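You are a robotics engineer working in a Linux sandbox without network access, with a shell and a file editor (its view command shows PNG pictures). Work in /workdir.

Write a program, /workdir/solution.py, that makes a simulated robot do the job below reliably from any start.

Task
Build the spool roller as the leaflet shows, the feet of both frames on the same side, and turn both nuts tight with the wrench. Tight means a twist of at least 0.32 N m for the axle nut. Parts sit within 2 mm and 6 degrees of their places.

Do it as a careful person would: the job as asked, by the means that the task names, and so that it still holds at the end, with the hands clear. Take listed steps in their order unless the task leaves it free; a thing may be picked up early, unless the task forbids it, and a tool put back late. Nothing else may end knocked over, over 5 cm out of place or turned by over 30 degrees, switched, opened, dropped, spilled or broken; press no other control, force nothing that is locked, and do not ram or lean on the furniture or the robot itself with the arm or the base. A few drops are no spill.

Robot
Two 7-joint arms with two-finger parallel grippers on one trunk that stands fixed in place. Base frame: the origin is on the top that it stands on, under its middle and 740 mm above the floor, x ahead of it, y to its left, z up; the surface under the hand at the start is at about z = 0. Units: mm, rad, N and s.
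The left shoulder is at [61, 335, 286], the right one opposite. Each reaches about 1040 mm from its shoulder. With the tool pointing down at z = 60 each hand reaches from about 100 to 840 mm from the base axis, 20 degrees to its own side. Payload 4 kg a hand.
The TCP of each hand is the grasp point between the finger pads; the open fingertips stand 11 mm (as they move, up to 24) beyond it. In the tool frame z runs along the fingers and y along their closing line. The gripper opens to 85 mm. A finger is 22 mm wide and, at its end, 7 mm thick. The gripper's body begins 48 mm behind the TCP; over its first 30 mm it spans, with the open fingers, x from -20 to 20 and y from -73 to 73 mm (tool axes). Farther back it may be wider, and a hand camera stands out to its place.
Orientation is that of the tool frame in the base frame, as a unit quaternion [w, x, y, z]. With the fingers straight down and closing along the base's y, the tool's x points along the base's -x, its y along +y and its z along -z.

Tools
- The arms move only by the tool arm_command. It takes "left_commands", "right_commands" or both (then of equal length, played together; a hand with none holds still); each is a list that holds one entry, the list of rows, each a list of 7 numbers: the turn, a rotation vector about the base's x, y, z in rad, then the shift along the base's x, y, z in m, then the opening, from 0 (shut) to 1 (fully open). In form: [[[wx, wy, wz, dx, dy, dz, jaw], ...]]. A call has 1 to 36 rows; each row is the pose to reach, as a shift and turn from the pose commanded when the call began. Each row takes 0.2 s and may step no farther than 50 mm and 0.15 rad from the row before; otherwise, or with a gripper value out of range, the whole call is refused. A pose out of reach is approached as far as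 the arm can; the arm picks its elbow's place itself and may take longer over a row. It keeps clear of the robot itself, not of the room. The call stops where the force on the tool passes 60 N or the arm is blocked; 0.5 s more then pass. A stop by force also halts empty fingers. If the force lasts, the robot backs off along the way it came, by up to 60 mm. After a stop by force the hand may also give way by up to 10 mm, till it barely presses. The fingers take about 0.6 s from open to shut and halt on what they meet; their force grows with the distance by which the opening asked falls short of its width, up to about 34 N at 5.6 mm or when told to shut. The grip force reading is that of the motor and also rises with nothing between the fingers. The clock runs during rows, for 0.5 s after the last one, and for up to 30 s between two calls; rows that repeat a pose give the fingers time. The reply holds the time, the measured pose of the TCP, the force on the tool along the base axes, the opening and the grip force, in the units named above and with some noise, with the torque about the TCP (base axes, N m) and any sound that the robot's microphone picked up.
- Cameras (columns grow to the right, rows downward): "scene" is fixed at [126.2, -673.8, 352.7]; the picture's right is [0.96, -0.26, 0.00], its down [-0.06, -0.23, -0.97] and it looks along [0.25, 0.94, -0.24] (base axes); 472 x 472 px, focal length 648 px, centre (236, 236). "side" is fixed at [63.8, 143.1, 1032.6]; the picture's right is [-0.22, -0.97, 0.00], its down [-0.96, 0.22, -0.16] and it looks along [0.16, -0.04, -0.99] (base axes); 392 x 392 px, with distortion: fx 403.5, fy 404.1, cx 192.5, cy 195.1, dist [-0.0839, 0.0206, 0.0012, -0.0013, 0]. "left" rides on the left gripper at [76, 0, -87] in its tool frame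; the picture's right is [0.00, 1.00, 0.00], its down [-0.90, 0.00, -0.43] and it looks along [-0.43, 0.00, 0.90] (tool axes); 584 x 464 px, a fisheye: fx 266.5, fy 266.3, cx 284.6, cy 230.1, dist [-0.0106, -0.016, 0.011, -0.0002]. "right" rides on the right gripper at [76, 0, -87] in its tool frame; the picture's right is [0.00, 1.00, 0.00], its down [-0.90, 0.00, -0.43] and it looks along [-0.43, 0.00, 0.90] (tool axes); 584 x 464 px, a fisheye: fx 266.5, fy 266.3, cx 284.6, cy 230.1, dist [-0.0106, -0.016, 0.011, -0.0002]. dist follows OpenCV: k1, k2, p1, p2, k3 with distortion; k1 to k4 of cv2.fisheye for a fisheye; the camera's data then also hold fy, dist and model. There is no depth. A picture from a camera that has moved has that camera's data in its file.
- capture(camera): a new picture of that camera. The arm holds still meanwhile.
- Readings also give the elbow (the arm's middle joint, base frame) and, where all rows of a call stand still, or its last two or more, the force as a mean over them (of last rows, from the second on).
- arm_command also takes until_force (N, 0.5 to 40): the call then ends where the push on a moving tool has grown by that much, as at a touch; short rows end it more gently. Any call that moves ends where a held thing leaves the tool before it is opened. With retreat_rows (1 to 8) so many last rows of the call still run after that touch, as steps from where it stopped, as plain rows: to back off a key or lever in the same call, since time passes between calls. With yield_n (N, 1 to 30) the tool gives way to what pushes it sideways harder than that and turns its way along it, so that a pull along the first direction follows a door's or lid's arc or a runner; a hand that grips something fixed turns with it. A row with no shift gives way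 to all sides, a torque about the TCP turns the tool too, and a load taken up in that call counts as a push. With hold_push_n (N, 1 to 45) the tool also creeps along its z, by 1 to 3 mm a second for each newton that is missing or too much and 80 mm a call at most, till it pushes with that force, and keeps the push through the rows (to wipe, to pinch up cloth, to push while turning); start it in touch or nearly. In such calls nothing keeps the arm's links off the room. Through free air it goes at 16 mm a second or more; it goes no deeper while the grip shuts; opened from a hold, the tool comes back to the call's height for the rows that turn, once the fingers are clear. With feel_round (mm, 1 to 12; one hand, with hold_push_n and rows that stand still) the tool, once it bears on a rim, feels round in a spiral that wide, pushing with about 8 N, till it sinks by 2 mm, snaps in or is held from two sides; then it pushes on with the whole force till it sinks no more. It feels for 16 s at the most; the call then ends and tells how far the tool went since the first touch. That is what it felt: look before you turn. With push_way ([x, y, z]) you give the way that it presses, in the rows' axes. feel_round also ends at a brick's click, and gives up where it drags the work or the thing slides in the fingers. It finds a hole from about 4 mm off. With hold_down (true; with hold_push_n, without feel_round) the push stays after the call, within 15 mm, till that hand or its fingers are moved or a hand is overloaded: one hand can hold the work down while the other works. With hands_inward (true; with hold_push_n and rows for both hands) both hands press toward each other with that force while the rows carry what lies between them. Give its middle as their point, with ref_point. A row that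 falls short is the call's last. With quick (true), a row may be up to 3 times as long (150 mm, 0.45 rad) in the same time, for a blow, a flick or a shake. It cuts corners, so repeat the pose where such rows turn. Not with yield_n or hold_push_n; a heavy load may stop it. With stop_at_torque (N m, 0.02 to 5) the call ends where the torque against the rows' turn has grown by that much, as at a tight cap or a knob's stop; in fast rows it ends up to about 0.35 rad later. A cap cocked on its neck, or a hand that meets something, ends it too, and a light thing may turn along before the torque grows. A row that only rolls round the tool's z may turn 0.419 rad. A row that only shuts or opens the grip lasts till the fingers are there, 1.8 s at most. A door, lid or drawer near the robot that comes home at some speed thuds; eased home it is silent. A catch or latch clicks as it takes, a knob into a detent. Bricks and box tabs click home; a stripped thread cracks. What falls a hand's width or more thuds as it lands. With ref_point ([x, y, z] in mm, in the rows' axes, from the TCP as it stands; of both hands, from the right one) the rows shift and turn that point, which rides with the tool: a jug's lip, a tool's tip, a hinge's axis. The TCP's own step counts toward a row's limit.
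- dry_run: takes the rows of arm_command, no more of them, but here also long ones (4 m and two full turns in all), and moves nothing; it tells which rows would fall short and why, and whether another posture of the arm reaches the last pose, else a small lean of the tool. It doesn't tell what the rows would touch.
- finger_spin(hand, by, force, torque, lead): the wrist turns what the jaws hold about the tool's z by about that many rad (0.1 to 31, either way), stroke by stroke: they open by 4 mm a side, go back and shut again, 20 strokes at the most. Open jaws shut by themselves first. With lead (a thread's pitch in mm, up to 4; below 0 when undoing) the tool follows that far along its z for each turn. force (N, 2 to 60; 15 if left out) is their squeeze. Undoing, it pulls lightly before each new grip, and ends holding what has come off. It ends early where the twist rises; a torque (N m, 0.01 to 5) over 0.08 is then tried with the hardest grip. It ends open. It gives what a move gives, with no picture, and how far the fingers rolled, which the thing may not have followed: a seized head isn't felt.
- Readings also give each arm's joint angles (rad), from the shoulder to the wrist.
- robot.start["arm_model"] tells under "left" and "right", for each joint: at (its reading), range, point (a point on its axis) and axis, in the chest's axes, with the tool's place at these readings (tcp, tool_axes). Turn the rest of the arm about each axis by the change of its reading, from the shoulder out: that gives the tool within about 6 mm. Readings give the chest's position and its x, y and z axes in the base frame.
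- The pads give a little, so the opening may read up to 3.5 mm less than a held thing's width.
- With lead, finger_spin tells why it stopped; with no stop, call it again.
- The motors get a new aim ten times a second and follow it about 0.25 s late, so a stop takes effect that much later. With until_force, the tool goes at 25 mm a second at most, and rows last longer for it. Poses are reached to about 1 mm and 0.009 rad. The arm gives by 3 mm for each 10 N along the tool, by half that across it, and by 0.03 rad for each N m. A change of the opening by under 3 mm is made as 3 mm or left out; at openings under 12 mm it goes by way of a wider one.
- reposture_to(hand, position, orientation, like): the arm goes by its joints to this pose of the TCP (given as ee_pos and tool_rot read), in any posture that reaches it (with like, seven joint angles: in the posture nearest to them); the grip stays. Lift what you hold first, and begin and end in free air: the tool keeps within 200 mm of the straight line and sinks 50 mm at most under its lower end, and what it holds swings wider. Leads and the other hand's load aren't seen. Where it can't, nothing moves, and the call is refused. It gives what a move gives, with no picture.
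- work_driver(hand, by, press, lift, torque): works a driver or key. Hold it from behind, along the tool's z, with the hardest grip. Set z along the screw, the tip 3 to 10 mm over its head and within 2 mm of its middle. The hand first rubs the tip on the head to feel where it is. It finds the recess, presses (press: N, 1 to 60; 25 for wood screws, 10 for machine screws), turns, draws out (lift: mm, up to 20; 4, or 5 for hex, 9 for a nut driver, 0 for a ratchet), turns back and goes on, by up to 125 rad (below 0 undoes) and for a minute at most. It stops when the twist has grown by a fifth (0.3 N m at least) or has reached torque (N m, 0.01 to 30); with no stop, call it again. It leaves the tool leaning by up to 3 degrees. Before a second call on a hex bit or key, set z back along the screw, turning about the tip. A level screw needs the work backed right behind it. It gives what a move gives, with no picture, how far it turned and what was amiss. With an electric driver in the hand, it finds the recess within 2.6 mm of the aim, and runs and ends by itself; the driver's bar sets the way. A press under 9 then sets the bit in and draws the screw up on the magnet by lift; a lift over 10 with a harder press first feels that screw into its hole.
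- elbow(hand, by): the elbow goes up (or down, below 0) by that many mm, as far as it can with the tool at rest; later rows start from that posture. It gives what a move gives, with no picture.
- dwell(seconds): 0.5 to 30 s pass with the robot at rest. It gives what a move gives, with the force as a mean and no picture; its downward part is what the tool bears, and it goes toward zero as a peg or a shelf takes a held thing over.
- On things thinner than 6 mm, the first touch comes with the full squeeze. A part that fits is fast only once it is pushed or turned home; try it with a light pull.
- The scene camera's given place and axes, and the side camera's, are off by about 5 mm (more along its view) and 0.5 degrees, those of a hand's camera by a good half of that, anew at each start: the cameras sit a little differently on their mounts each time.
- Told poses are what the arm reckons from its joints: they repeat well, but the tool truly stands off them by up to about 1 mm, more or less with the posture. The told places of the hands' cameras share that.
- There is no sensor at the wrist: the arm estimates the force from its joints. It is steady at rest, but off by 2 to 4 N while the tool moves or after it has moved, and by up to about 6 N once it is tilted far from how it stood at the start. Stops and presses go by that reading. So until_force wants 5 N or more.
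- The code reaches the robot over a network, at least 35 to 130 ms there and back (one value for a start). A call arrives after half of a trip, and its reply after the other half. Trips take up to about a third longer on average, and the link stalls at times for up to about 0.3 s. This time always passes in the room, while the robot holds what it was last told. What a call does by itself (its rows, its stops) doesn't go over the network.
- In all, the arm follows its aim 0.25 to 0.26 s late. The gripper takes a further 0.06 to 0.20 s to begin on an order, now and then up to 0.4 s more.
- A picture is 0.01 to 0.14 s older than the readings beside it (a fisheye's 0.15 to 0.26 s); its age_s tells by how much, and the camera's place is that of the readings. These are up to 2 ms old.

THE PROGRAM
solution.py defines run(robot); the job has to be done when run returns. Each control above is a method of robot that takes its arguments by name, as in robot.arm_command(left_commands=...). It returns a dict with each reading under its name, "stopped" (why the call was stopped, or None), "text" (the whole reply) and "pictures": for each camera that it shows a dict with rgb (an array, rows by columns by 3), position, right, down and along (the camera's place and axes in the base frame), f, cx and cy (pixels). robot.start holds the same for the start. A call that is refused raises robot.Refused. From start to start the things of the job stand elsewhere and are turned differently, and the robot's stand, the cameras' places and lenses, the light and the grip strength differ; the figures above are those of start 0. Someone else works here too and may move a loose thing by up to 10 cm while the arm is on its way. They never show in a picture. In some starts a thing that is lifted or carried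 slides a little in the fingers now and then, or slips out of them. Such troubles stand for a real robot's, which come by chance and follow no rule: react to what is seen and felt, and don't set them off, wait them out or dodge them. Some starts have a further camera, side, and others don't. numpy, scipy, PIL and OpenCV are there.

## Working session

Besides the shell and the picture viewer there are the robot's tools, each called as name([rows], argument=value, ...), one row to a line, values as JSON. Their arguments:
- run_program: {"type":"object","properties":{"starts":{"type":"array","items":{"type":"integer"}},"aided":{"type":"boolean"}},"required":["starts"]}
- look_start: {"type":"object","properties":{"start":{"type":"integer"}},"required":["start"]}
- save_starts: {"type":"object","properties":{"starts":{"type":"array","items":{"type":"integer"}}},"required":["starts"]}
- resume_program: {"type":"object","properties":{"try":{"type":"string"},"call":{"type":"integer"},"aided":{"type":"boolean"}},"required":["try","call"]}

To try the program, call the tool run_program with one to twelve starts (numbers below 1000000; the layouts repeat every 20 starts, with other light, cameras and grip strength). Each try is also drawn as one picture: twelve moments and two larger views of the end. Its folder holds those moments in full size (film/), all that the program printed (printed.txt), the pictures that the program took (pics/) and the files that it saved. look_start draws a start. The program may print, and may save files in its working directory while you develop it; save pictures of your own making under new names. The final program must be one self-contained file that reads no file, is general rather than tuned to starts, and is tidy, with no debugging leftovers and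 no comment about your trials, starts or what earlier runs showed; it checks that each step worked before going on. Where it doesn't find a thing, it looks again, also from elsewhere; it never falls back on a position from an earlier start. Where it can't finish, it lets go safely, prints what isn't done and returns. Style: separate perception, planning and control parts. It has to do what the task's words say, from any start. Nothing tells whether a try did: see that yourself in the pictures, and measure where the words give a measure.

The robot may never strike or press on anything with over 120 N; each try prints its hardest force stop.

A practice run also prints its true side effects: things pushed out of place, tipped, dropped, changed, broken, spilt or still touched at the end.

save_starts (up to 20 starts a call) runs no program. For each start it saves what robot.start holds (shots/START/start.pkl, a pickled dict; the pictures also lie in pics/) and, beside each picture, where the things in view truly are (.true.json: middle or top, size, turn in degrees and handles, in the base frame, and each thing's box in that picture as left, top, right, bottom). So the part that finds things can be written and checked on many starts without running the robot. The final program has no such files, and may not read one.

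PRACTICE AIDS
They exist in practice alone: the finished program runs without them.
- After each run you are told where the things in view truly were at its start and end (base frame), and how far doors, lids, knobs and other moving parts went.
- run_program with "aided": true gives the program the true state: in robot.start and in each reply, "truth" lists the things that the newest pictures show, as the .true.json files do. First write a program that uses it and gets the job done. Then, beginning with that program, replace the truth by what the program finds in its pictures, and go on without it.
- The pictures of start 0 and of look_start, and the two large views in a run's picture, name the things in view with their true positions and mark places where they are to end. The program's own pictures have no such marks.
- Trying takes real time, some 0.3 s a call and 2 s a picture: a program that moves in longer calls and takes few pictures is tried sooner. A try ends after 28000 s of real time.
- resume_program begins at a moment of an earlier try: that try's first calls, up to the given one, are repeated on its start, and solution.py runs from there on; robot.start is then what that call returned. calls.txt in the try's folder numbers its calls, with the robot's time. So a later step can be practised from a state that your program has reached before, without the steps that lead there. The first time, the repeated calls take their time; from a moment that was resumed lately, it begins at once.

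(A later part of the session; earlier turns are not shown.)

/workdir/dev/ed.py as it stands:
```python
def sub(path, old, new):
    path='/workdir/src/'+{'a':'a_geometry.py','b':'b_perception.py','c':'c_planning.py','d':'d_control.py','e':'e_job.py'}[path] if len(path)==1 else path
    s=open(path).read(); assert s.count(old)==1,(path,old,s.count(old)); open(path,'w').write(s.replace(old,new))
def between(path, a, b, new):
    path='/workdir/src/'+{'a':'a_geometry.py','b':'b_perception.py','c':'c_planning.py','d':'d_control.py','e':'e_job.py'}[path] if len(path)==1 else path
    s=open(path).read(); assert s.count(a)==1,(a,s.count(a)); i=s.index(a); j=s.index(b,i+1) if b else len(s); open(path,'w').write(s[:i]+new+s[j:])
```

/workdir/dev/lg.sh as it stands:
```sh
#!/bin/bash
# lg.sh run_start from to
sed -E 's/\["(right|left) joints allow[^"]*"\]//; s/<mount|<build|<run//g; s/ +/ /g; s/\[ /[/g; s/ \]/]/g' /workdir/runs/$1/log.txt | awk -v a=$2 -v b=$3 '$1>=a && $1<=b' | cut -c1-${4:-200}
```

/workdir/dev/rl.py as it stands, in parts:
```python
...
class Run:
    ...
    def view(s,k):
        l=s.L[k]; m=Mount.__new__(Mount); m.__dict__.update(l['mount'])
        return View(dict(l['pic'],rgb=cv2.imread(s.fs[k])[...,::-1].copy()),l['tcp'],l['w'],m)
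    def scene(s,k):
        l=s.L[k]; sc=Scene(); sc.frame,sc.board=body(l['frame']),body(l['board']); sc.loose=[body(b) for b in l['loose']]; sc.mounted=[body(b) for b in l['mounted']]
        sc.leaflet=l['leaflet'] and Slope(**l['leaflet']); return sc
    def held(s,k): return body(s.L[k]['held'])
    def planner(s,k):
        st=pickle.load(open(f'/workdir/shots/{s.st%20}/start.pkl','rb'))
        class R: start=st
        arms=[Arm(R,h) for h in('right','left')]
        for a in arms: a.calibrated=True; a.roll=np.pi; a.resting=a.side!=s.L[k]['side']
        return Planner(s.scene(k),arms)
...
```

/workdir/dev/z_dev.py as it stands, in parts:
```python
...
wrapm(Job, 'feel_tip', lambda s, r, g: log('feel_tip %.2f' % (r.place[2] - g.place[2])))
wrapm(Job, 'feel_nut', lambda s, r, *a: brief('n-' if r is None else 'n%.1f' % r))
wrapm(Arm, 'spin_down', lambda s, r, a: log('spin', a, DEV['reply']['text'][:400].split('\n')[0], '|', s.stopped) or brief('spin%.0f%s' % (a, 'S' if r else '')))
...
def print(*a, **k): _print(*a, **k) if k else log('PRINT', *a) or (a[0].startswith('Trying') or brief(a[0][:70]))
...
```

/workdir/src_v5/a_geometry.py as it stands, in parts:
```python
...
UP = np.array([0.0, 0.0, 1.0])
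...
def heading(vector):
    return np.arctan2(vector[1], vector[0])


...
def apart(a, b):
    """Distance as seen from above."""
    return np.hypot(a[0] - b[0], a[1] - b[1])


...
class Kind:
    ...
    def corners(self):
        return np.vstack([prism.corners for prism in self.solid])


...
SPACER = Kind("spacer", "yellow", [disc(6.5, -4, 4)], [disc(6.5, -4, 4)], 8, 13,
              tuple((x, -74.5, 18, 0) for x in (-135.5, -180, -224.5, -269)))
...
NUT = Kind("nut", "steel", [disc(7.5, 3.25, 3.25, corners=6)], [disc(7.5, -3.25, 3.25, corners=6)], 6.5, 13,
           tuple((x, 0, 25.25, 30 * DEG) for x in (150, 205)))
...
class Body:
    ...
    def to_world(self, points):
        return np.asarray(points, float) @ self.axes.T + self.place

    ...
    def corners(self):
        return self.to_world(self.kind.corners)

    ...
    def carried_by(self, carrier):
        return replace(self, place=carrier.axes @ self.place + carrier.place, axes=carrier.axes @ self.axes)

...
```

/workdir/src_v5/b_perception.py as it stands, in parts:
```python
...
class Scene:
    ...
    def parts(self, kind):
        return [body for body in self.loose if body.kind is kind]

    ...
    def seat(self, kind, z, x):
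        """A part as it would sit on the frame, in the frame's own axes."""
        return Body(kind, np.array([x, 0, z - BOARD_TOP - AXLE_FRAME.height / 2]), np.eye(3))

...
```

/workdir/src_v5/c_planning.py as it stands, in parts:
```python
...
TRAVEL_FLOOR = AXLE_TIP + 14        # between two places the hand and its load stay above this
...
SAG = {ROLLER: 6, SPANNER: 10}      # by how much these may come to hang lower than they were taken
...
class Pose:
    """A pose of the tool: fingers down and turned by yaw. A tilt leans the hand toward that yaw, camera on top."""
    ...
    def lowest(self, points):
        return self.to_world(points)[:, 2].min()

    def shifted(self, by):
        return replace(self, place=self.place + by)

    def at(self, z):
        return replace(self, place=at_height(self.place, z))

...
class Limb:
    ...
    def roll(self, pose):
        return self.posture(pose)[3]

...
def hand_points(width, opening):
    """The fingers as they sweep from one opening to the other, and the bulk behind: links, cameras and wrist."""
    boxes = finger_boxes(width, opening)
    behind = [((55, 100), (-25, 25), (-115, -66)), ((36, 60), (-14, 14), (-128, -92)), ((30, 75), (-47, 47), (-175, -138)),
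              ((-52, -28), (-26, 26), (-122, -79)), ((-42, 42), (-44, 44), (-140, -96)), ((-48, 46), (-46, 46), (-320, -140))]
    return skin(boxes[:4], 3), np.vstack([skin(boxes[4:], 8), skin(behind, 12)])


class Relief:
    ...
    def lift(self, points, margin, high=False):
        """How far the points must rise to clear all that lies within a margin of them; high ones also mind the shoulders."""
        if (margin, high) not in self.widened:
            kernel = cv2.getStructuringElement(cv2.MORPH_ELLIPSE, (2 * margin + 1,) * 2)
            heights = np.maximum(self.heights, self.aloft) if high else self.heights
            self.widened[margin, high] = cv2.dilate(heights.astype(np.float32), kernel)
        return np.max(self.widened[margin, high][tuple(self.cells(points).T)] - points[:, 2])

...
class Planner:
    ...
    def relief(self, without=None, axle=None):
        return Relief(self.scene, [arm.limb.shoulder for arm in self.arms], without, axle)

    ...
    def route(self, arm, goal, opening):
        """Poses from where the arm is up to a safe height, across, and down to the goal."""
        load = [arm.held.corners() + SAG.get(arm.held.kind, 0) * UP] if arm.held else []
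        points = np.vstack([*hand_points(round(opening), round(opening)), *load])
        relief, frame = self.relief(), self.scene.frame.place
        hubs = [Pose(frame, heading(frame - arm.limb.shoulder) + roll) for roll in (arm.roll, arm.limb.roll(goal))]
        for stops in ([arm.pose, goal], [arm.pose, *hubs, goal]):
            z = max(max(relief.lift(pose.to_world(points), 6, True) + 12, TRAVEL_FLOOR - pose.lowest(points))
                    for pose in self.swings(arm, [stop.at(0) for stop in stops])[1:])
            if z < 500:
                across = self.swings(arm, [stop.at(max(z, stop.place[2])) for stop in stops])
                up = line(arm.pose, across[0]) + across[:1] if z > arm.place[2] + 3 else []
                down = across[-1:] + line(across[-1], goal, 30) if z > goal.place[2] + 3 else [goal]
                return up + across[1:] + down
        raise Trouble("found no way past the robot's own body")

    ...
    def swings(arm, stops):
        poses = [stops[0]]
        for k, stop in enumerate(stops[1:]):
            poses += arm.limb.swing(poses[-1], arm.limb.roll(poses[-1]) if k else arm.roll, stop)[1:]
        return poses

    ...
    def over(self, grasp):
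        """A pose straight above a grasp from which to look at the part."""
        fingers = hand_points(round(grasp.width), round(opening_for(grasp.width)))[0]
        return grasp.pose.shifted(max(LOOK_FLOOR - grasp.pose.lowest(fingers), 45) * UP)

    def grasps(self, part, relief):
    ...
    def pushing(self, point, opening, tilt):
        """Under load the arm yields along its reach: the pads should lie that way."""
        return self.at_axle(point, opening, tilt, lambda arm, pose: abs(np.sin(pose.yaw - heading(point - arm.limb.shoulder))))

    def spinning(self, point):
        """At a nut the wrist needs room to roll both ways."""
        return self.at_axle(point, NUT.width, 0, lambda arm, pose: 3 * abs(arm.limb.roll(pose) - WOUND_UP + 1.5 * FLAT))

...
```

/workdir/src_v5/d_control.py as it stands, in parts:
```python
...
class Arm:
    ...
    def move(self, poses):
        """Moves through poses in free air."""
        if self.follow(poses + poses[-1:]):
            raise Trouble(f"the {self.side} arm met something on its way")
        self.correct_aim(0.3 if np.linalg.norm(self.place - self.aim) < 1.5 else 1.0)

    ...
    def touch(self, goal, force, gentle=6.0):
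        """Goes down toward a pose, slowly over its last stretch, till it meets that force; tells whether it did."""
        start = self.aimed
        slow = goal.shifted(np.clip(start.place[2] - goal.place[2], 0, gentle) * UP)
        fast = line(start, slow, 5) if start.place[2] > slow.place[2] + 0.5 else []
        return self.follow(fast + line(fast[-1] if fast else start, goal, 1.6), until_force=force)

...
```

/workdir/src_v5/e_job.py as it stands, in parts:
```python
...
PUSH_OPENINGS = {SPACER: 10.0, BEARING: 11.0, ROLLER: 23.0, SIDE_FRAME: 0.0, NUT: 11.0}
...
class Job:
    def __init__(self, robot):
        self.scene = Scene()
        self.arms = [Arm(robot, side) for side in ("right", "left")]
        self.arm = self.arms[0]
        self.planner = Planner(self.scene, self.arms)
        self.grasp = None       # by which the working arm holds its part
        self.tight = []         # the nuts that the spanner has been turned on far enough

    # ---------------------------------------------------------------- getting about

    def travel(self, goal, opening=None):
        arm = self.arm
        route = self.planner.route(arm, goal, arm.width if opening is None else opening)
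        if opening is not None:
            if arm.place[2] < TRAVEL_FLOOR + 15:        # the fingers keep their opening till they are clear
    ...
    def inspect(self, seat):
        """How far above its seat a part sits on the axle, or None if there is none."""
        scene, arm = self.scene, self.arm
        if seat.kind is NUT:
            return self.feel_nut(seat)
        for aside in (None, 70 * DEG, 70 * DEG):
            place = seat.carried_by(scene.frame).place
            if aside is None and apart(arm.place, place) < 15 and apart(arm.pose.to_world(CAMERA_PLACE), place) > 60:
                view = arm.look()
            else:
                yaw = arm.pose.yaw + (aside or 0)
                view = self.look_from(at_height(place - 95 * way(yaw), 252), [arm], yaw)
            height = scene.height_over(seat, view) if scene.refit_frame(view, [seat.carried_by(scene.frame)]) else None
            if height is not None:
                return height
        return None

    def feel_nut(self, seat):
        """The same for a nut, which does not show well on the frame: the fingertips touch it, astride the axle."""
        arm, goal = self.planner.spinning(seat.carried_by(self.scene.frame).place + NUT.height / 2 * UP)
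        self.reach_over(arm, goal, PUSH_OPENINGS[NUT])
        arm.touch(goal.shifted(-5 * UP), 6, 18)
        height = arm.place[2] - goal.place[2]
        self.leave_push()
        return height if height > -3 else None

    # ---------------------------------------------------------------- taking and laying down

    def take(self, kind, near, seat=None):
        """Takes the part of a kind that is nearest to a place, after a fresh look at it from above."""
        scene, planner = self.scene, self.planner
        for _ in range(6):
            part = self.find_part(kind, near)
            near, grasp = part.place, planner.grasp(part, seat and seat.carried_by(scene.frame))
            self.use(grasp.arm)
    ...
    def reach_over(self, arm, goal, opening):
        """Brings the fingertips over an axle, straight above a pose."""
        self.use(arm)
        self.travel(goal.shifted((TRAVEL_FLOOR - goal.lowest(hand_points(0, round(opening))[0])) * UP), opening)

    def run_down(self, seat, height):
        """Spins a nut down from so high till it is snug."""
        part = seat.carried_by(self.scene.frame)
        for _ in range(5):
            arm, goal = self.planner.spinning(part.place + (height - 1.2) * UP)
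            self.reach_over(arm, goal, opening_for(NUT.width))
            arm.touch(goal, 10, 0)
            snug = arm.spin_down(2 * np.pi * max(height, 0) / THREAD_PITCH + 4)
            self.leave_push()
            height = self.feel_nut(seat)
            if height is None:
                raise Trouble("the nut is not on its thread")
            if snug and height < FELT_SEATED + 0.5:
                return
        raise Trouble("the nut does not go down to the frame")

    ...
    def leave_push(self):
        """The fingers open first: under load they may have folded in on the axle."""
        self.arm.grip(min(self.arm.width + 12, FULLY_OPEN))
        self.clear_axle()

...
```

View /tmp/a.png

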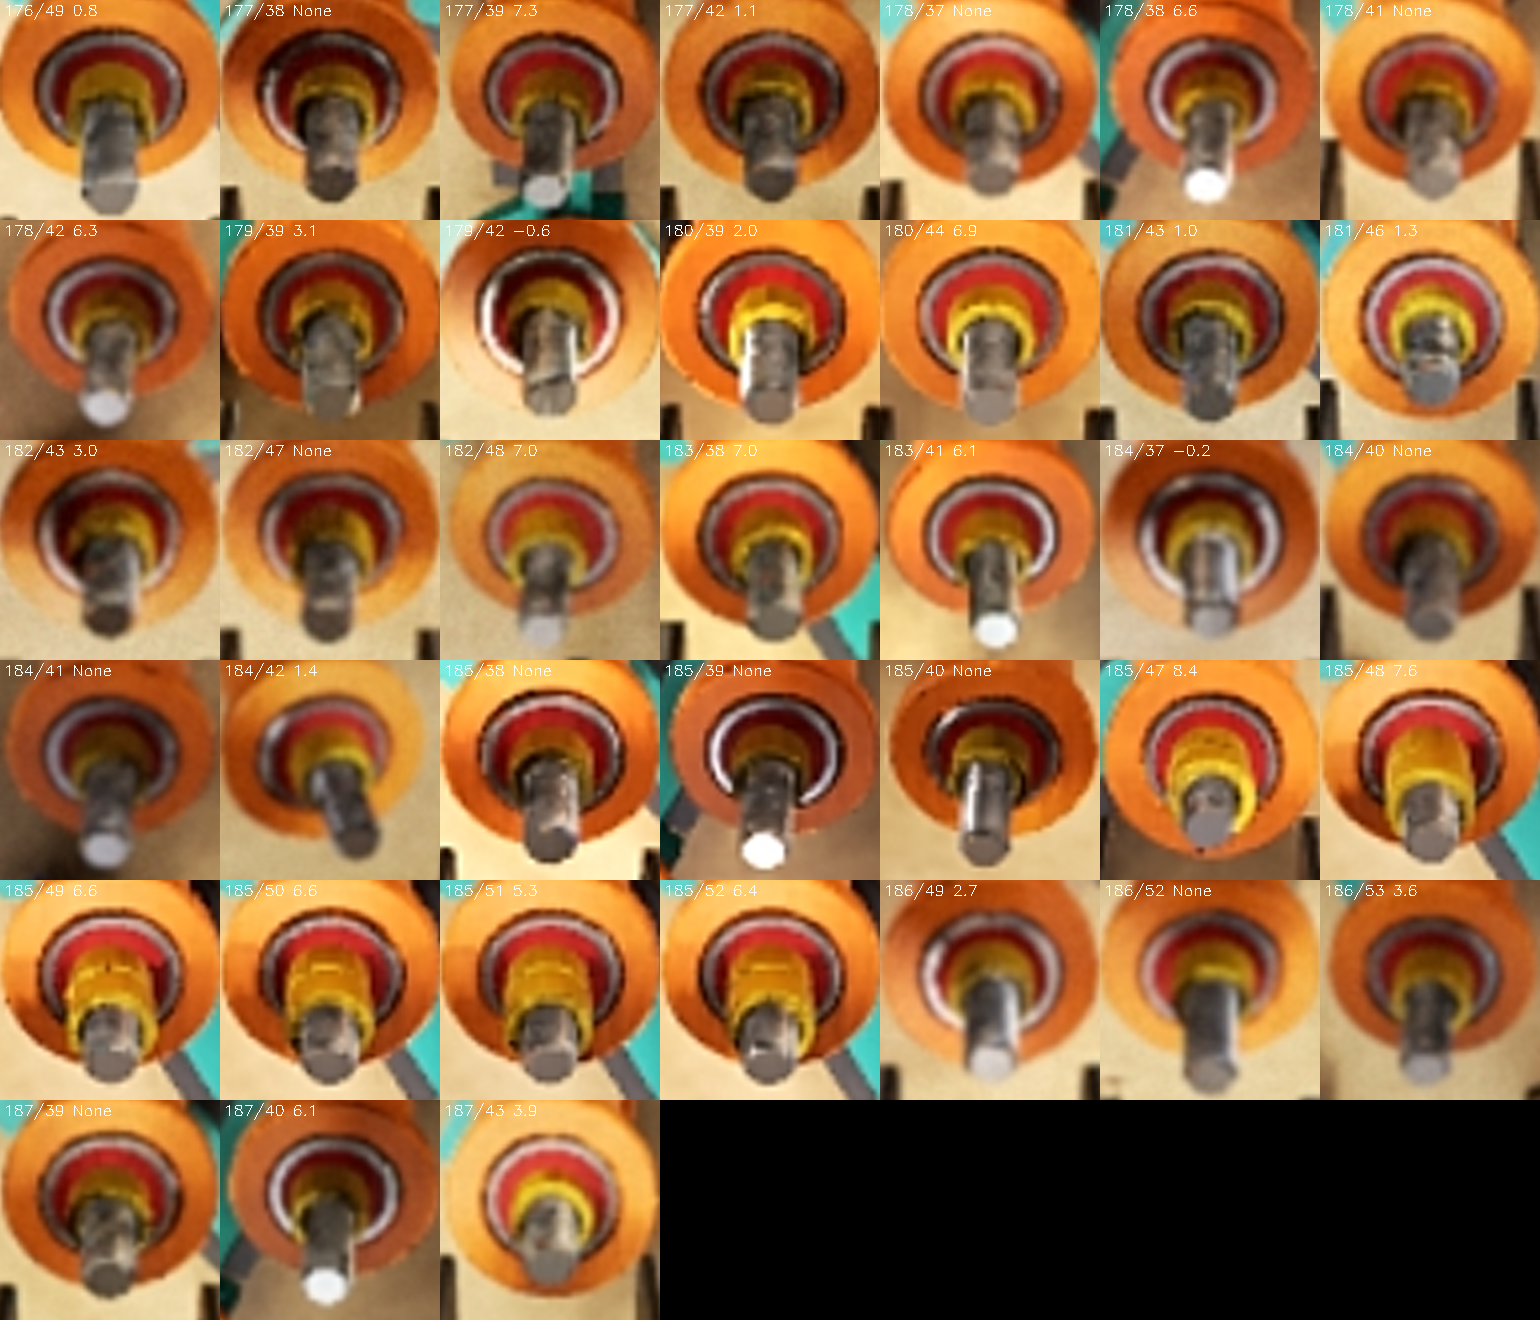

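```bash
cd /workdir && for d in runs/01[3-6]_start*; do echo -n "$(basename $d): "; sed -E 's/\|[rl]bear.*//' $d/printed.txt | head -1 | cut -c1-200; done
```

```text
013_start164: found14 |rspac HAND1.7 h0.9 |rspac h-0.3 
013_start165: found14 |rspac h-0.2 |rspac h0.5 
013_start166: Not done: the right arm fell short of its pose. t=22 wall=19
013_start167: found14 |rspac h1.2 |rspac/-8 h0.8 
013_start168: found14 |rspac h0.4 |rspac h1.1 
013_start169: found14 |rspac HAND6.0 h0.7 |rspac HAND6.3 h0.2 
013_start170: found14 |rspac h0.0 |rspac h0.6 
013_start171: found14 |rspac h0.2 |rspac h0.2 
013_start172: found14 |rspac PROBE1.3 h-0.0 |rspac h4.4 f-0.2 
013_start173: found14 |rspac h0.5 |rspac/-8 h1.2 
013_start174: found14 |rspac h0.1 |rspac h-0.9 
013_start175: found14 |rspac h-0.1 |rspac h0.8 
015_start159: SQUARE0.0 found14 The spool roller is built and both nuts are tight. t=102 wall=105
015_start165: SQUARE0.1 found14 The spool roller is built and both nuts are tight. t=105 wall=103
015_start166: SQUARE0.1 found14 The spool roller is built and both nuts are tight. t=119 wall=116
016_start176: found14 |rspac h-0.2 |rspac HAND6.3 h-0.2 
016_start177: found14 |rspac h1.0 |rspac h0.6 
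016_start178: found14 |rspac h0.5 |rspac PROBE1.3 h-0.7 
016_start179: found14 |rspac h-0.3 |rspac h0.9 
016_start180: found14 |rspac h0.2 |rspac h0.7 
016_start181: found14 |rspac h0.9 |rspac h-0.8 
016_start182: found14 |rspac [the fingers missed the spacer] |rspac h0.1 |rspac/-8 HAND3.1 h0.4 
016_start183: found14 |rspac h0.0 |rspac h1.3 
016_start184: found14 |rspac h0.9 |rspac PROBE1.3 h0.1 
016_start185: found14 |rspac h1.3 |rspac h0.9 
016_start186: found14 |rspac h0.5 |rspac/-8 h0.9 
016_start187: found14 |rspac h1.0 |rspac/-8 h1.3 
```

```bash
cd /workdir && cat runs/016_start176/printed.txt | cut -c1-900; cd dev; cat > t61.py <<'E'
from rl import *
R=Run('016_start176'); k=len(R.L)-1
pl=R.planner(k); sc=pl.scene
print([(b.kind.name,b.place,b.upright) for b in sc.loose])
part=sc.parts(SPACER)[0]; seat=sc.seat(SPACER,104,50).carried_by(sc.frame)
print(sc.frame.place,[a.limb.shoulder for a in pl.arms])
gs=sorted(pl.grasps(part,pl.relief(without=part)),key=lambda g:g.cost)
for g in gs[:15]:
    a=g.arm; a.place=np.array([256,11,165.]); a.axes=Pose(a.place,R.view(k).tool[0,0]*0+heading(a.place-a.limb.shoulder)+np.pi).axes; a.roll=np.pi
    try: r=len(pl.route(a,pl.over(g),22))
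    except Trouble as e: r=e
    print(a.side,g.pose,round(g.cost,2),g.direct,r)
print(len(gs))
E
python3 t61.py
```

```text
found14 |rspac h-0.2 |rspac HAND6.3 h-0.2 |rbear h91.2 f-0.4 |rbear HAND1.7 h91.2 f-0.6 |lroll h-1.6 f-0.6 |lroll h-0.4 f-0.5 |lbear/-8 h28.1 f-0.5 |rbear h28.0 f-0.4 |rspac/-8 h0.8 [found no way past the robot's own body] [found no way past the robot's own body] [found no way past the robot's own body] [found no way past the robot's own body] [found no way past the robot's own body] [found no way past the robot's own body] ABORT t=510 wall=888
[('side frame', array([ 330.36, -241.44,   28.  ]), np.True_), ('spanner', array([ 187.43, -310.16,   28.  ]), np.True_), ('nut', array([ 254.65, -190.6 ,   25.25]), np.True_), ('nut', array([ 254.47, -245.78,   25.25]), np.True_), ('spacer', array([118.96, 230.66,   4.08]), np.True_)]
[254.63 -40.42  18.25] [array([  56.5, -334. ,  285.6]), array([ 61. , 335.3, 285.6])]
right Pose(place=array([122.79, 230.66,  28.06]), yaw=np.float64(3.141592653589793), tilt=np.float64(-0.4188790204786391)) 3.67 True found no way past the robot's own body
right Pose(place=array([120.01, 230.38,  28.06]), yaw=np.float64(2.8797932657906435), tilt=np.float64(-0.4188790204786391)) 3.67 True found no way past the robot's own body
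right Pose(place=array([122.66, 229.67,  28.06]), yaw=np.float64(2.8797932657906435), tilt=np.float64(-0.4188790204786391)) 3.68 True found no way past the robot's own body
right Pose(place=array([126.44, 230.66,  28.06]), yaw=np.float64(3.141592653589793), tilt=np.float64(-0.4188790204786391)) 3.68 True 12
right Pose(place=array([126.19, 228.73,  28.06]), yaw=np.float64(2.8797932657906435), tilt=np.float64(-0.4188790204786391)) 3.69 True 14
right Pose(place=array([122.77, 230.66,  27.82]), yaw=np.float64(3.141592653589793), tilt=np.float64(-0.5585053606381855)) 4.49 True found no way past the robot's own body
right Pose(place=array([122.64, 229.68,  27.82]), yaw=np.float64(2.8797932657906435), tilt=np.float64(-0.5585053606381855)) 4.51 True found no way past the robot's own body
right Pose(place=array([125.32, 230.66,  27.82]), yaw=np.float64(3.141592653589793), tilt=np.float64(-0.5585053606381855)) 4.61 True found no way past the robot's own body
right Pose(place=array([125.1 , 229.02,  27.82]), yaw=np.float64(2.8797932657906435), tilt=np.float64(-0.5585053606381855)) 4.63 True 14
right Pose(place=array([124.46, 227.49,  27.82]), yaw=np.float64(2.6179938779914944), tilt=np.float64(-0.5585053606381855)) 4.64 True found no way past the robot's own body
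left Pose(place=array([124.46, 227.49,  27.82]), yaw=np.float64(2.6179938779914944), tilt=np.float64(-0.5585053606381855)) 6.22 True found no way past the robot's own body
left Pose(place=array([122.64, 229.68,  27.82]), yaw=np.float64(2.8797932657906435), tilt=np.float64(-0.5585053606381855)) 6.5 True found no way past the robot's own body
left Pose(place=array([125.1 , 229.02,  27.82]), yaw=np.float64(2.8797932657906435), tilt=np.float64(-0.5585053606381855)) 6.62 True 11
13
```

```bash
cd /workdir/dev && cat > e61.py <<'E'
from ed import *
sub('c','''        load = [arm.held.corners() + SAG.get(arm.held.kind, 0) * UP] if arm.held else []
        points = np.vstack([*hand_points(round(opening), round(opening)), *load])
        relief, frame = self.relief(), self.scene.frame.place
        hubs = [Pose(frame, heading(frame - arm.limb.shoulder) + roll) for roll in (arm.roll, arm.limb.roll(goal))]
        for stops in ([arm.pose, goal], [arm.pose, *hubs, goal]):
            z = max(max(relief.lift(pose.to_world(points), 6, True) + 12, TRAVEL_FLOOR - pose.lowest(points))
                    for pose in self.swings(arm, [stop.at(0) for stop in stops])[1:])
''','''        fingers, bulk = hand_points(round(opening), round(opening))
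        points = np.vstack([fingers, bulk] + ([arm.held.corners() + SAG.get(arm.held.kind, 0) * UP] if arm.held else []))
        relief, frame = self.relief(), self.scene.frame.place
        hubs = [Pose(frame, heading(frame - arm.limb.shoulder) + roll) for roll in (arm.roll, arm.limb.roll(goal))]
        ahead = [pose.shifted([70, 0, 0]) for pose in (arm.pose, goal)]
        for stops in ([arm.pose, goal], [arm.pose, *hubs, goal], [arm.pose, ahead[0], *hubs, ahead[1], goal]):
            z = max(max(relief.lift(pose.to_world(points), 6) + 12, relief.lift(pose.to_world(bulk), 5, True) + 12,
                        TRAVEL_FLOOR - pose.lowest(points))
                    for pose in self.swings(arm, [stop.at(0) for stop in stops])[1:])
''')
sub('e','''        arm = self.arm
        route = self.planner.route(arm, goal, arm.width if opening is None else opening)
        if opening is not None:
            if arm.place[2] < TRAVEL_FLOOR + 15:        # the fingers keep their opening till they are clear
                top = max(k for k, pose in enumerate(route) if k == 0 or apart(pose.place, arm.place) < 0.5)
                arm.move(route[:top + 1])
                route = route[top:]
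            arm.opening = opening
        try:
            arm.move(route)
''','''        arm = self.arm
        try:
            route = self.planner.route(arm, goal, arm.width if opening is None else opening)
            if opening is not None:
                if arm.place[2] < TRAVEL_FLOOR + 15:        # the fingers keep their opening till they are clear
                    top = max(k for k, pose in enumerate(route) if k == 0 or apart(pose.place, arm.place) < 0.5)
                    arm.move(route[:top + 1])
                    route = route[top:]
                arm.opening = opening
            arm.move(route)
''')
sub('e','''        if seat.kind is NUT:
            return self.feel_nut(seat)
''','''        if seat.kind in (NUT, SPACER) and seat.place[2] > 40:
            return self.feel_top(seat)
''')
between('e','    def feel_nut(self, seat):','    # ---------------------------------------------------------------- taking','''    def feel_top(self, seat):
        """The same for small parts high on the axle, which do not show well: the fingertips touch them, astride it."""
        top, opening = seat.carried_by(self.scene.frame).place + seat.kind.height / 2 * UP, PUSH_OPENINGS[seat.kind]
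        arm, goal = self.planner.spinning(top) if seat.kind is NUT else self.planner.pushing(top, opening, 0)
        self.reach_over(arm, goal, opening)
        arm.touch(goal.shifted(-5 * UP), 6, 18)
        height = arm.place[2] - goal.place[2]
        self.leave_push()
        return height if height > -3 else None

''')
sub('e','height = self.feel_nut(seat)','height = self.feel_top(seat)')
sub('/workdir/dev/z_dev.py',"'feel_nut'","'feel_top'")
E
python3 e61.py && cat ed.py && grep -n "feel_nut" -r ../src mock.py; python3 t61.py; grep -n "f-[0-9.]*" -o -h ../runs/016_start18[0-4]/printed.txt | head -0; ../dev/lg.sh 016_start183 395 470 200 | grep -v "^ *[0-9.]* look" | head -60
```

```text
def sub(path, old, new):
    path='/workdir/src/'+{'a':'a_geometry.py','b':'b_perception.py','c':'c_planning.py','d':'d_control.py','e':'e_job.py'}[path] if len(path)==1 else path
    s=open(path).read(); assert s.count(old)==1,(path,old,s.count(old)); open(path,'w').write(s.replace(old,new))
def between(path, a, b, new):
    path='/workdir/src/'+{'a':'a_geometry.py','b':'b_perception.py','c':'c_planning.py','d':'d_control.py','e':'e_job.py'}[path] if len(path)==1 else path
    s=open(path).read(); assert s.count(a)==1,(a,s.count(a)); i=s.index(a); j=s.index(b,i+1) if b else len(s); open(path,'w').write(s[:i]+new+s[j:])
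[('side frame', array([ 330.36, -241.44,   28.  ]), np.True_), ('spanner', array([ 187.43, -310.16,   28.  ]), np.True_), ('nut', array([ 254.65, -190.6 ,   25.25]), np.True_), ('nut', array([ 254.47, -245.78,   25.25]), np.True_), ('spacer', array([118.96, 230.66,   4.08]), np.True_)]
[254.63 -40.42  18.25] [array([  56.5, -334. ,  285.6]), array([ 61. , 335.3, 285.6])]
right Pose(place=array([122.79, 230.66,  28.06]), yaw=np.float64(3.141592653589793), tilt=np.float64(-0.4188790204786391)) 3.67 True 12
right Pose(place=array([120.01, 230.38,  28.06]), yaw=np.float64(2.8797932657906435), tilt=np.float64(-0.4188790204786391)) 3.67 True 14
right Pose(place=array([122.66, 229.67,  28.06]), yaw=np.float64(2.8797932657906435), tilt=np.float64(-0.4188790204786391)) 3.68 True 14
right Pose(place=array([126.44, 230.66,  28.06]), yaw=np.float64(3.141592653589793), tilt=np.float64(-0.4188790204786391)) 3.68 True 12
right Pose(place=array([126.19, 228.73,  28.06]), yaw=np.float64(2.8797932657906435), tilt=np.float64(-0.4188790204786391)) 3.69 True 14
right Pose(place=array([122.77, 230.66,  27.82]), yaw=np.float64(3.141592653589793), tilt=np.float64(-0.5585053606381855)) 4.49 True 13
right Pose(place=array([122.64, 229.68,  27.82]), yaw=np.float64(2.8797932657906435), tilt=np.float64(-0.5585053606381855)) 4.51 True 14
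right Pose(place=array([125.32, 230.66,  27.82]), yaw=np.float64(3.141592653589793), tilt=np.float64(-0.5585053606381855)) 4.61 True 13
right Pose(place=array([125.1 , 229.02,  27.82]), yaw=np.float64(2.8797932657906435), tilt=np.float64(-0.5585053606381855)) 4.63 True 14
right Pose(place=array([124.46, 227.49,  27.82]), yaw=np.float64(2.6179938779914944), tilt=np.float64(-0.5585053606381855)) 4.64 True 16
left Pose(place=array([124.46, 227.49,  27.82]), yaw=np.float64(2.6179938779914944), tilt=np.float64(-0.5585053606381855)) 6.22 True 10
left Pose(place=array([122.64, 229.68,  27.82]), yaw=np.float64(2.8797932657906435), tilt=np.float64(-0.5585053606381855)) 6.5 True 11
left Pose(place=array([125.1 , 229.02,  27.82]), yaw=np.float64(2.8797932657906435), tilt=np.float64(-0.5585053606381855)) 6.62 True 11
13
 395.7 r press<push<push_home<send_home [254.5 109.8 123.7] y-105.1 t0.4 r191 d [2.9 8.7 29.6] F [0.7 -0.1 3.1] T [0.31 0.22 0.03] w 10.8 q 1.2 0.6 0.1 stopped in row 17 (right hand): the force on the
 395.7 press ended -0.38
 396.7 r nudge<grip<leave_push<push_home [254.5 109.9 123.5] y-105.1 t0.0 r192 d [0. 0.1 -0.2] F [1.1 -0.1 0.2] T [0.28 0.23 -0.04] w 22.8 q 1.2 0.6 0.1 W703
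 397.9 r go<rise<clear_axle<leave_push [254.6 109.6 164.4] y-105.1 t-0.2 r191 d [0.1 -0.2 0.3] F [1.1 1.6 -0.2] T [-0.27 0.15 0.02] w 23.2 q 1.2 0.5 0.1 W704
 397.9 ## f-0.4
 401.0 r travel<take<fetch<attempt [240.8 327.4 119.7] y-90.1 t-0.4 r195 d [0.4 -0.1 -0.4] F [2.4 -1. 0.8] T [0.31 0.42 0.09] w 33.2 q 1.3 1.1 -0.0 W707
 402.1 r take<fetch<attempt [240.8 327.4 120.1] y-90.1 t-0.4 r195 d [0.4 -0.1 -0.] F [2.3 -0.9 0.9] T [0.3 0.41 0.1] w 33.2 q 1.3 1.1 -0.0 W708
 402.1 ## |rbear
 402.1 grasp Pose(place=array([240.6 , 327.48, 44.15]), yaw=np.float64(4.71238898038469), tilt=np.float64(0.0)) [0. 0. 21.65] 0.7806229300954031
 403.7 r go<pick<take<fetch [240.8 327.4 120.] y-90.1 t-0.4 r195 d [0.2 -0.1 -0.1] F [2.3 -0.9 0.9] T [0.29 0.42 0.1] w 33.2 q 1.3 1.1 -0.0 W711
 407.7 r touch<pick<take<fetch [241.2 327.4 44.] y-90.1 t-0.4 r196 d [0.6 -0.1 -0.1] F [1.7 1.1 1.7] T [0.17 0.16 -0.04] w 32.8 q 1.3 1.2 0.0 W715
 408.9 r nudge<grip<pick<take [240.7 327.2 44.1] y-90.2 t-0.1 r196 d [0.1 -0.3 -0.] F [2. 0.5 1.5] T [0.27 0.28 0.17] w 22.0 q 1.3 1.2 0.0 W717
 410.3 r go<rise<pick<take [241.1 327.4 60.1] y-90.1 t-0.2 r196 d [0.5 -0.1 0.] F [2.1 0.5 -1.8] T [0.22 0.38 -0.1] w 22.0 q 1.3 1.1 0.0 W718
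 414.1 r travel<hover<thread_on<attempt [255.1 9.6 164.6] y-104.8 t-0.1 r197 d [-0. -0.3 -0.5] F [2.1 -0.3 0.3] T [0.13 0.27 0.02] w 22.0 q 1.1 0.4 0.1 W723
 415.2 r hover<thread_on<attempt [255.1 9.9 164.8] y-104.8 t-0.0 r197 d [-0. -0. -0.3] F [2.1 -0.2 0.3] T [0.12 0.27 0.03] w 22.0 q 1.1 0.4 0.1 W724
 415.2 refit True axle frame [254.96 59.43 17.68] up s0.81 truth-est [0.04 0.55 0.32] tilt 0 yaw -90.16
 415.2 in_hand [0.31 0. 21.6] -> [0.31 0. 21.6] yaw179.9 bearing [255.11 10.24 143.2] up s0.96 truth-est [-0.11 0.76 -0.2] tilt 0
 416.5 r go<feel_tip<thread_on<attempt [259.3 8.1 155.3] y-104.8 t-0.0 r198 d [0.2 0.1 0.2] F [0.2 -0.9 2.6] T [0.15 0.11 0.09] w 22.0 q 1.1 0.4 0.1 W726
 418.2 r touch<feel_tip<thread_on<attempt [259.2 7.8 151.3] y-104.8 t-0.0 r198 d [0.1 -0.2 8.7] F [1.3 0.7 3.2] T [0. 0.01 0.07] w 22.0 q 1.1 0.4 0.1 stopped in row 6 (right hand): the force on the to
 419.2 r go<rise<feel_tip<thread_on [259.1 8.1 154.1] y-104.8 t-0.0 r198 d [-0.1 0.3 -0.2] F [0.6 0.4 2.1] T [0.06 -0.07 0.1] w 22.0 q 1.1 0.4 0.1 W736
 419.2 feel_tip 0.20
 420.2 r go<feel_for<thread_on<attempt [254.9 9.6 157.4] y-105.3 t-0.0 r196 d [0.2 0.5 0.1] F [0.9 0.7 1.4] T [0.08 0.22 -0.13] w 22.0 q 1.1 0.4 0.1 W737
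 421.2 r go<feel_for<thread_on<attempt [254.5 8.7 154.5] y-105.3 t0.1 r196 d [-0.2 -0.4 0.2] F [1.7 1. 1.] T [-0.03 0.17 -0.09] w 22.0 q 1.1 0.4 0.1 W738
 423.2 r touch<feel_for<thread_on<attempt [254.8 9.8 149.8] y-105.3 t-0.1 r196 d [0.1 0.7 3.3] F [0.8 -0.5 1.4] T [0.1 0.12 0.01] w 22.0 q 1.1 0.4 0.0 stopped in row 6 (right hand): the force on the t
 425.4 r press<thread_on<attempt [254.4 8.7 143.9] y-105.2 t0.4 r196 d [2.4 3.9 11.6] F [1.5 0.6 -1.5] T [-0.03 0.24 -0.07] w 22.0 q 1.1 0.4 0.0 stopped in row 7 (right hand): the force on the tool ch
 425.4 press ended -5.90
 426.4 r nudge<grip<release<thread_on [254.6 7.4 145.] y-105.2 t0.0 r196 d [0.2 -1.3 1.1] F [0.9 1.1 0.8] T [-0.1 0.13 0.] w 32.8 q 1.1 0.4 0.0 W764
 427.4 r go<rise<clear_axle<thread_on [253.6 7.9 164.8] y-105.2 t0.0 r196 d [-0.8 -0.8 0.7] F [2.3 0.2 -0.4] T [0.16 0.36 0.01] w 32.8 q 1.1 0.4 0.0 W765
 428.5 r inspect [253.6 7.8 164.6] y-105.2 t0.0 r196 d [-0.8 -0.9 0.5] F [2.3 0.3 -0.3] T [0.15 0.35 0.02] w 32.8 q 1.1 0.4 0.0 W765
 428.5 refit True axle frame [254.97 59.27 17.68] up s0.75 truth-est [0.03 0.69 0.32] tilt 0 yaw -90.27
 428.5 height bearing [254.73 9.27 96.18] up s0.00 truth-est [0.27 0.73 28.82] tilt 1
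 428.5 ## h28.4
 430.5 r travel<reach_over<push_home<send_home [254.9 8.4 164.4] y-119.9 t0.0 r183 d [0.2 -0.9 0.3] F [0.7 1.2 0.9] T [-0.11 0.19 0.04] w 0.0 q 1.1 0.4 0.1 W768
 433.6 r press<push<push_home<send_home [254.1 7.6 149.6] y-119.9 t0.4 r183 d [4.2 7. 29.2] F [-0.2 -0.2 1.9] T [0.19 0.11 -0.03] w 0.0 q 1.1 0.4 0.1 stopped in row 13 (right hand): the force on the t
 433.6 press ended -0.80
 434.6 r go<push_home<send_home<attempt [255.4 9.8 154.] y-119.9 t-0.6 r183 d [0.7 0.5 -0.4] F [1.7 -0.8 0.4] T [0.32 0.2 -0.05] w 0.0 q 1.1 0.4 0.1 W791
 435.8 r nudge<grip<push_home<send_home [255.1 9.8 154.] y-119.9 t-0.7 r182 d [0.2 0.4 -0.3] F [1. -1.1 0.1] T [0.21 0.07 -0.17] w 10.8 q 1.1 0.4 0.1 W792
 436.8 r go<push_home<send_home<attempt [254.5 9.4 152.7] y-119.9 t-0.7 r182 d [-0.2 0.1 -0.2] F [0.8 -0.4 1.6] T [0.21 0.1 -0.12] w 10.8 q 1.1 0.4 0.1 W793
 440.4 r press<push<push_home<send_home [254. 8.9 123.7] y-119.7 t0.1 r183 d [4.1 8.3 29.6] F [0.2 -0.5 2.7] T [0.05 0.03 -0.06] w 10.8 q 1.1 0.4 0.1 stopped in row 15 (right hand): the force on the t
 440.4 press ended -0.38
 441.4 r nudge<grip<leave_push<push_home [254.7 9.9 123.6] y-119.8 t-0.4 r183 d [0.7 1. -0.1] F [-0.5 0.6 1.7] T [0.02 0.08 -0.06] w 22.8 q 1.1 0.4 0.1 W821
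 442.8 r go<rise<clear_axle<leave_push [254.4 9.6 164.5] y-119.7 t-0.4 r182 d [0.4 0.7 0.3] F [2.4 -0.4 -0.8] T [0.04 0.4 -0.06] w 22.8 q 1.1 0.4 0.1 W823
 442.8 ## f-0.4
 445.5 r travel<take<fetch<attempt [152.1 -54.5 120.2] y-105.5 t-0.4 r182 d [0.5 -0. -0.2] F [0.1 -0.6 1.8] T [0.29 0.02 0.06] w 22.8 q 1.2 0.3 -0.0 W826
 446.6 r take<fetch<attempt [152.2 -54.4 120.5] y-105.5 t-0.4 r182 d [0.6 0.1 0.1] F [0.1 -0.6 1.8] T [0.29 0.01 0.05] w 22.8 q 1.2 0.3 -0.0 W827
 446.6 ## |rspac
 446.6 grasp Pose(place=array([151.83, -54.72, 40.64]), yaw=np.float64(4.4505895925855405), tilt=np.float64(0.0)) [0. 0. 22.39] 1.0301457158826979
 448.4 r go<pick<take<fetch [152.2 -54.4 120.5] y-105.5 t-0.4 r182 d [0.4 0.3 0.] F [0.1 -0.5 1.8] T [0.29 0.01 0.06] w 22.8 q 1.2 0.3 -0.0 W829
 452.6 r touch<pick<take<fetch [152. -54.8 40.3] y-105.0 t-0.3 r181 d [0.2 -0.1 -0.3] F [0.6 -0.3 2.9] T [0.13 -0.03 0.01] w 22.8 q 1.2 0.5 -0.0 W834
 453.8 r nudge<grip<pick<take [152.1 -54.4 40.4] y-105.0 t0.0 r181 d [0.3 0.3 -0.2] F [1.9 -0.1 0.5] T [0.07 0.29 -0.11] w 12.8 q 1.2 0.5 -0.0 W837
 455.2 r go<rise<pick<take [152.1 -54.6 56.3] y-105.0 t0.0 r181 d [0.3 0.1 -0.1] F [0.3 -0.6 -1.5] T [0.13 0.03 -0.15] w 12.8 q 1.2 0.5 -0.0 W841
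 458.2 r travel<hover<thread_on<attempt [255.5 109.3 166.2] y-119.9 t-0.2 r176 d [0.1 -0.3 0.] F [0.3 0.2 1.7] T [0.07 -0.1 0.06] w 12.8 q 1.2 0.5 0.1 W846
 459.3 r hover<thread_on<attempt [255.6 109.3 166.] y-119.9 t-0.2 r176 d [0.2 -0.3 -0.2] F [0.3 0. 1.3] T [0.09 -0.12 0.09] w 12.8 q 1.2 0.5 0.1 W847
 459.3 refit True axle frame [254.5 59.11 17.68] up s0.84 truth-est [0.5 -0.14 0.32] tilt 0 yaw -90.20
 459.3 in_hand [-0.38 0. 22.16] -> [-0.38 0. 22.16] yaw75.0 spacer [255.38 108.92 143.84] up s0.74 truth-est [0.62 1.08 0.16] tilt 0
 460.6 r go<feel_for<thread_on<attempt [254.8 108.8 157.6] y-119.9 t-0.2 r176 d [-0.1 -0.6 -0.6] F [0.7 0.7 2.6] T [0. 0.11 0.11] w 12.8 q 1.2 0.6 0.1 W849
 461.6 r go<feel_for<thread_on<attempt [255.3 109.6 155.2] y-119.9 t-0.2 r176 d [0.4 0.2 0.] F [1.6 1. 1.8] T [0.09 0.4 -0.04] w 12.8 q 1.2 0.6 0.1 W850
 463.6 r touch<feel_for<thread_on<attempt [255. 109.9 141.3] y-119.9 t0.3 r176 d [0.1 0.5 0.1] F [1.1 -0.4 2.8] T [0.29 0.06 -0.04] w 12.8 q 1.2 0.6 0.1 W862
 466.0 r touch<thread_on<attempt [255.3 109.9 125.7] y-119.9 t0.4 r176 d [0.4 0.5 3.9] F [0.8 -1.8 9.9] T [0.04 0.23 0.1] w 12.8 q 1.2 0.6 0.1 W872
 467.4 r nudge<grip<release<thread_on [255.2 109.8 125.5] y-119.9 t0.3 r176 d [0.3 0.4 3.7] F [1.8 0.5 2.8] T [0.21 0.23 0.08] w 22.8 q 1.2 0.6 0.0 W880
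```

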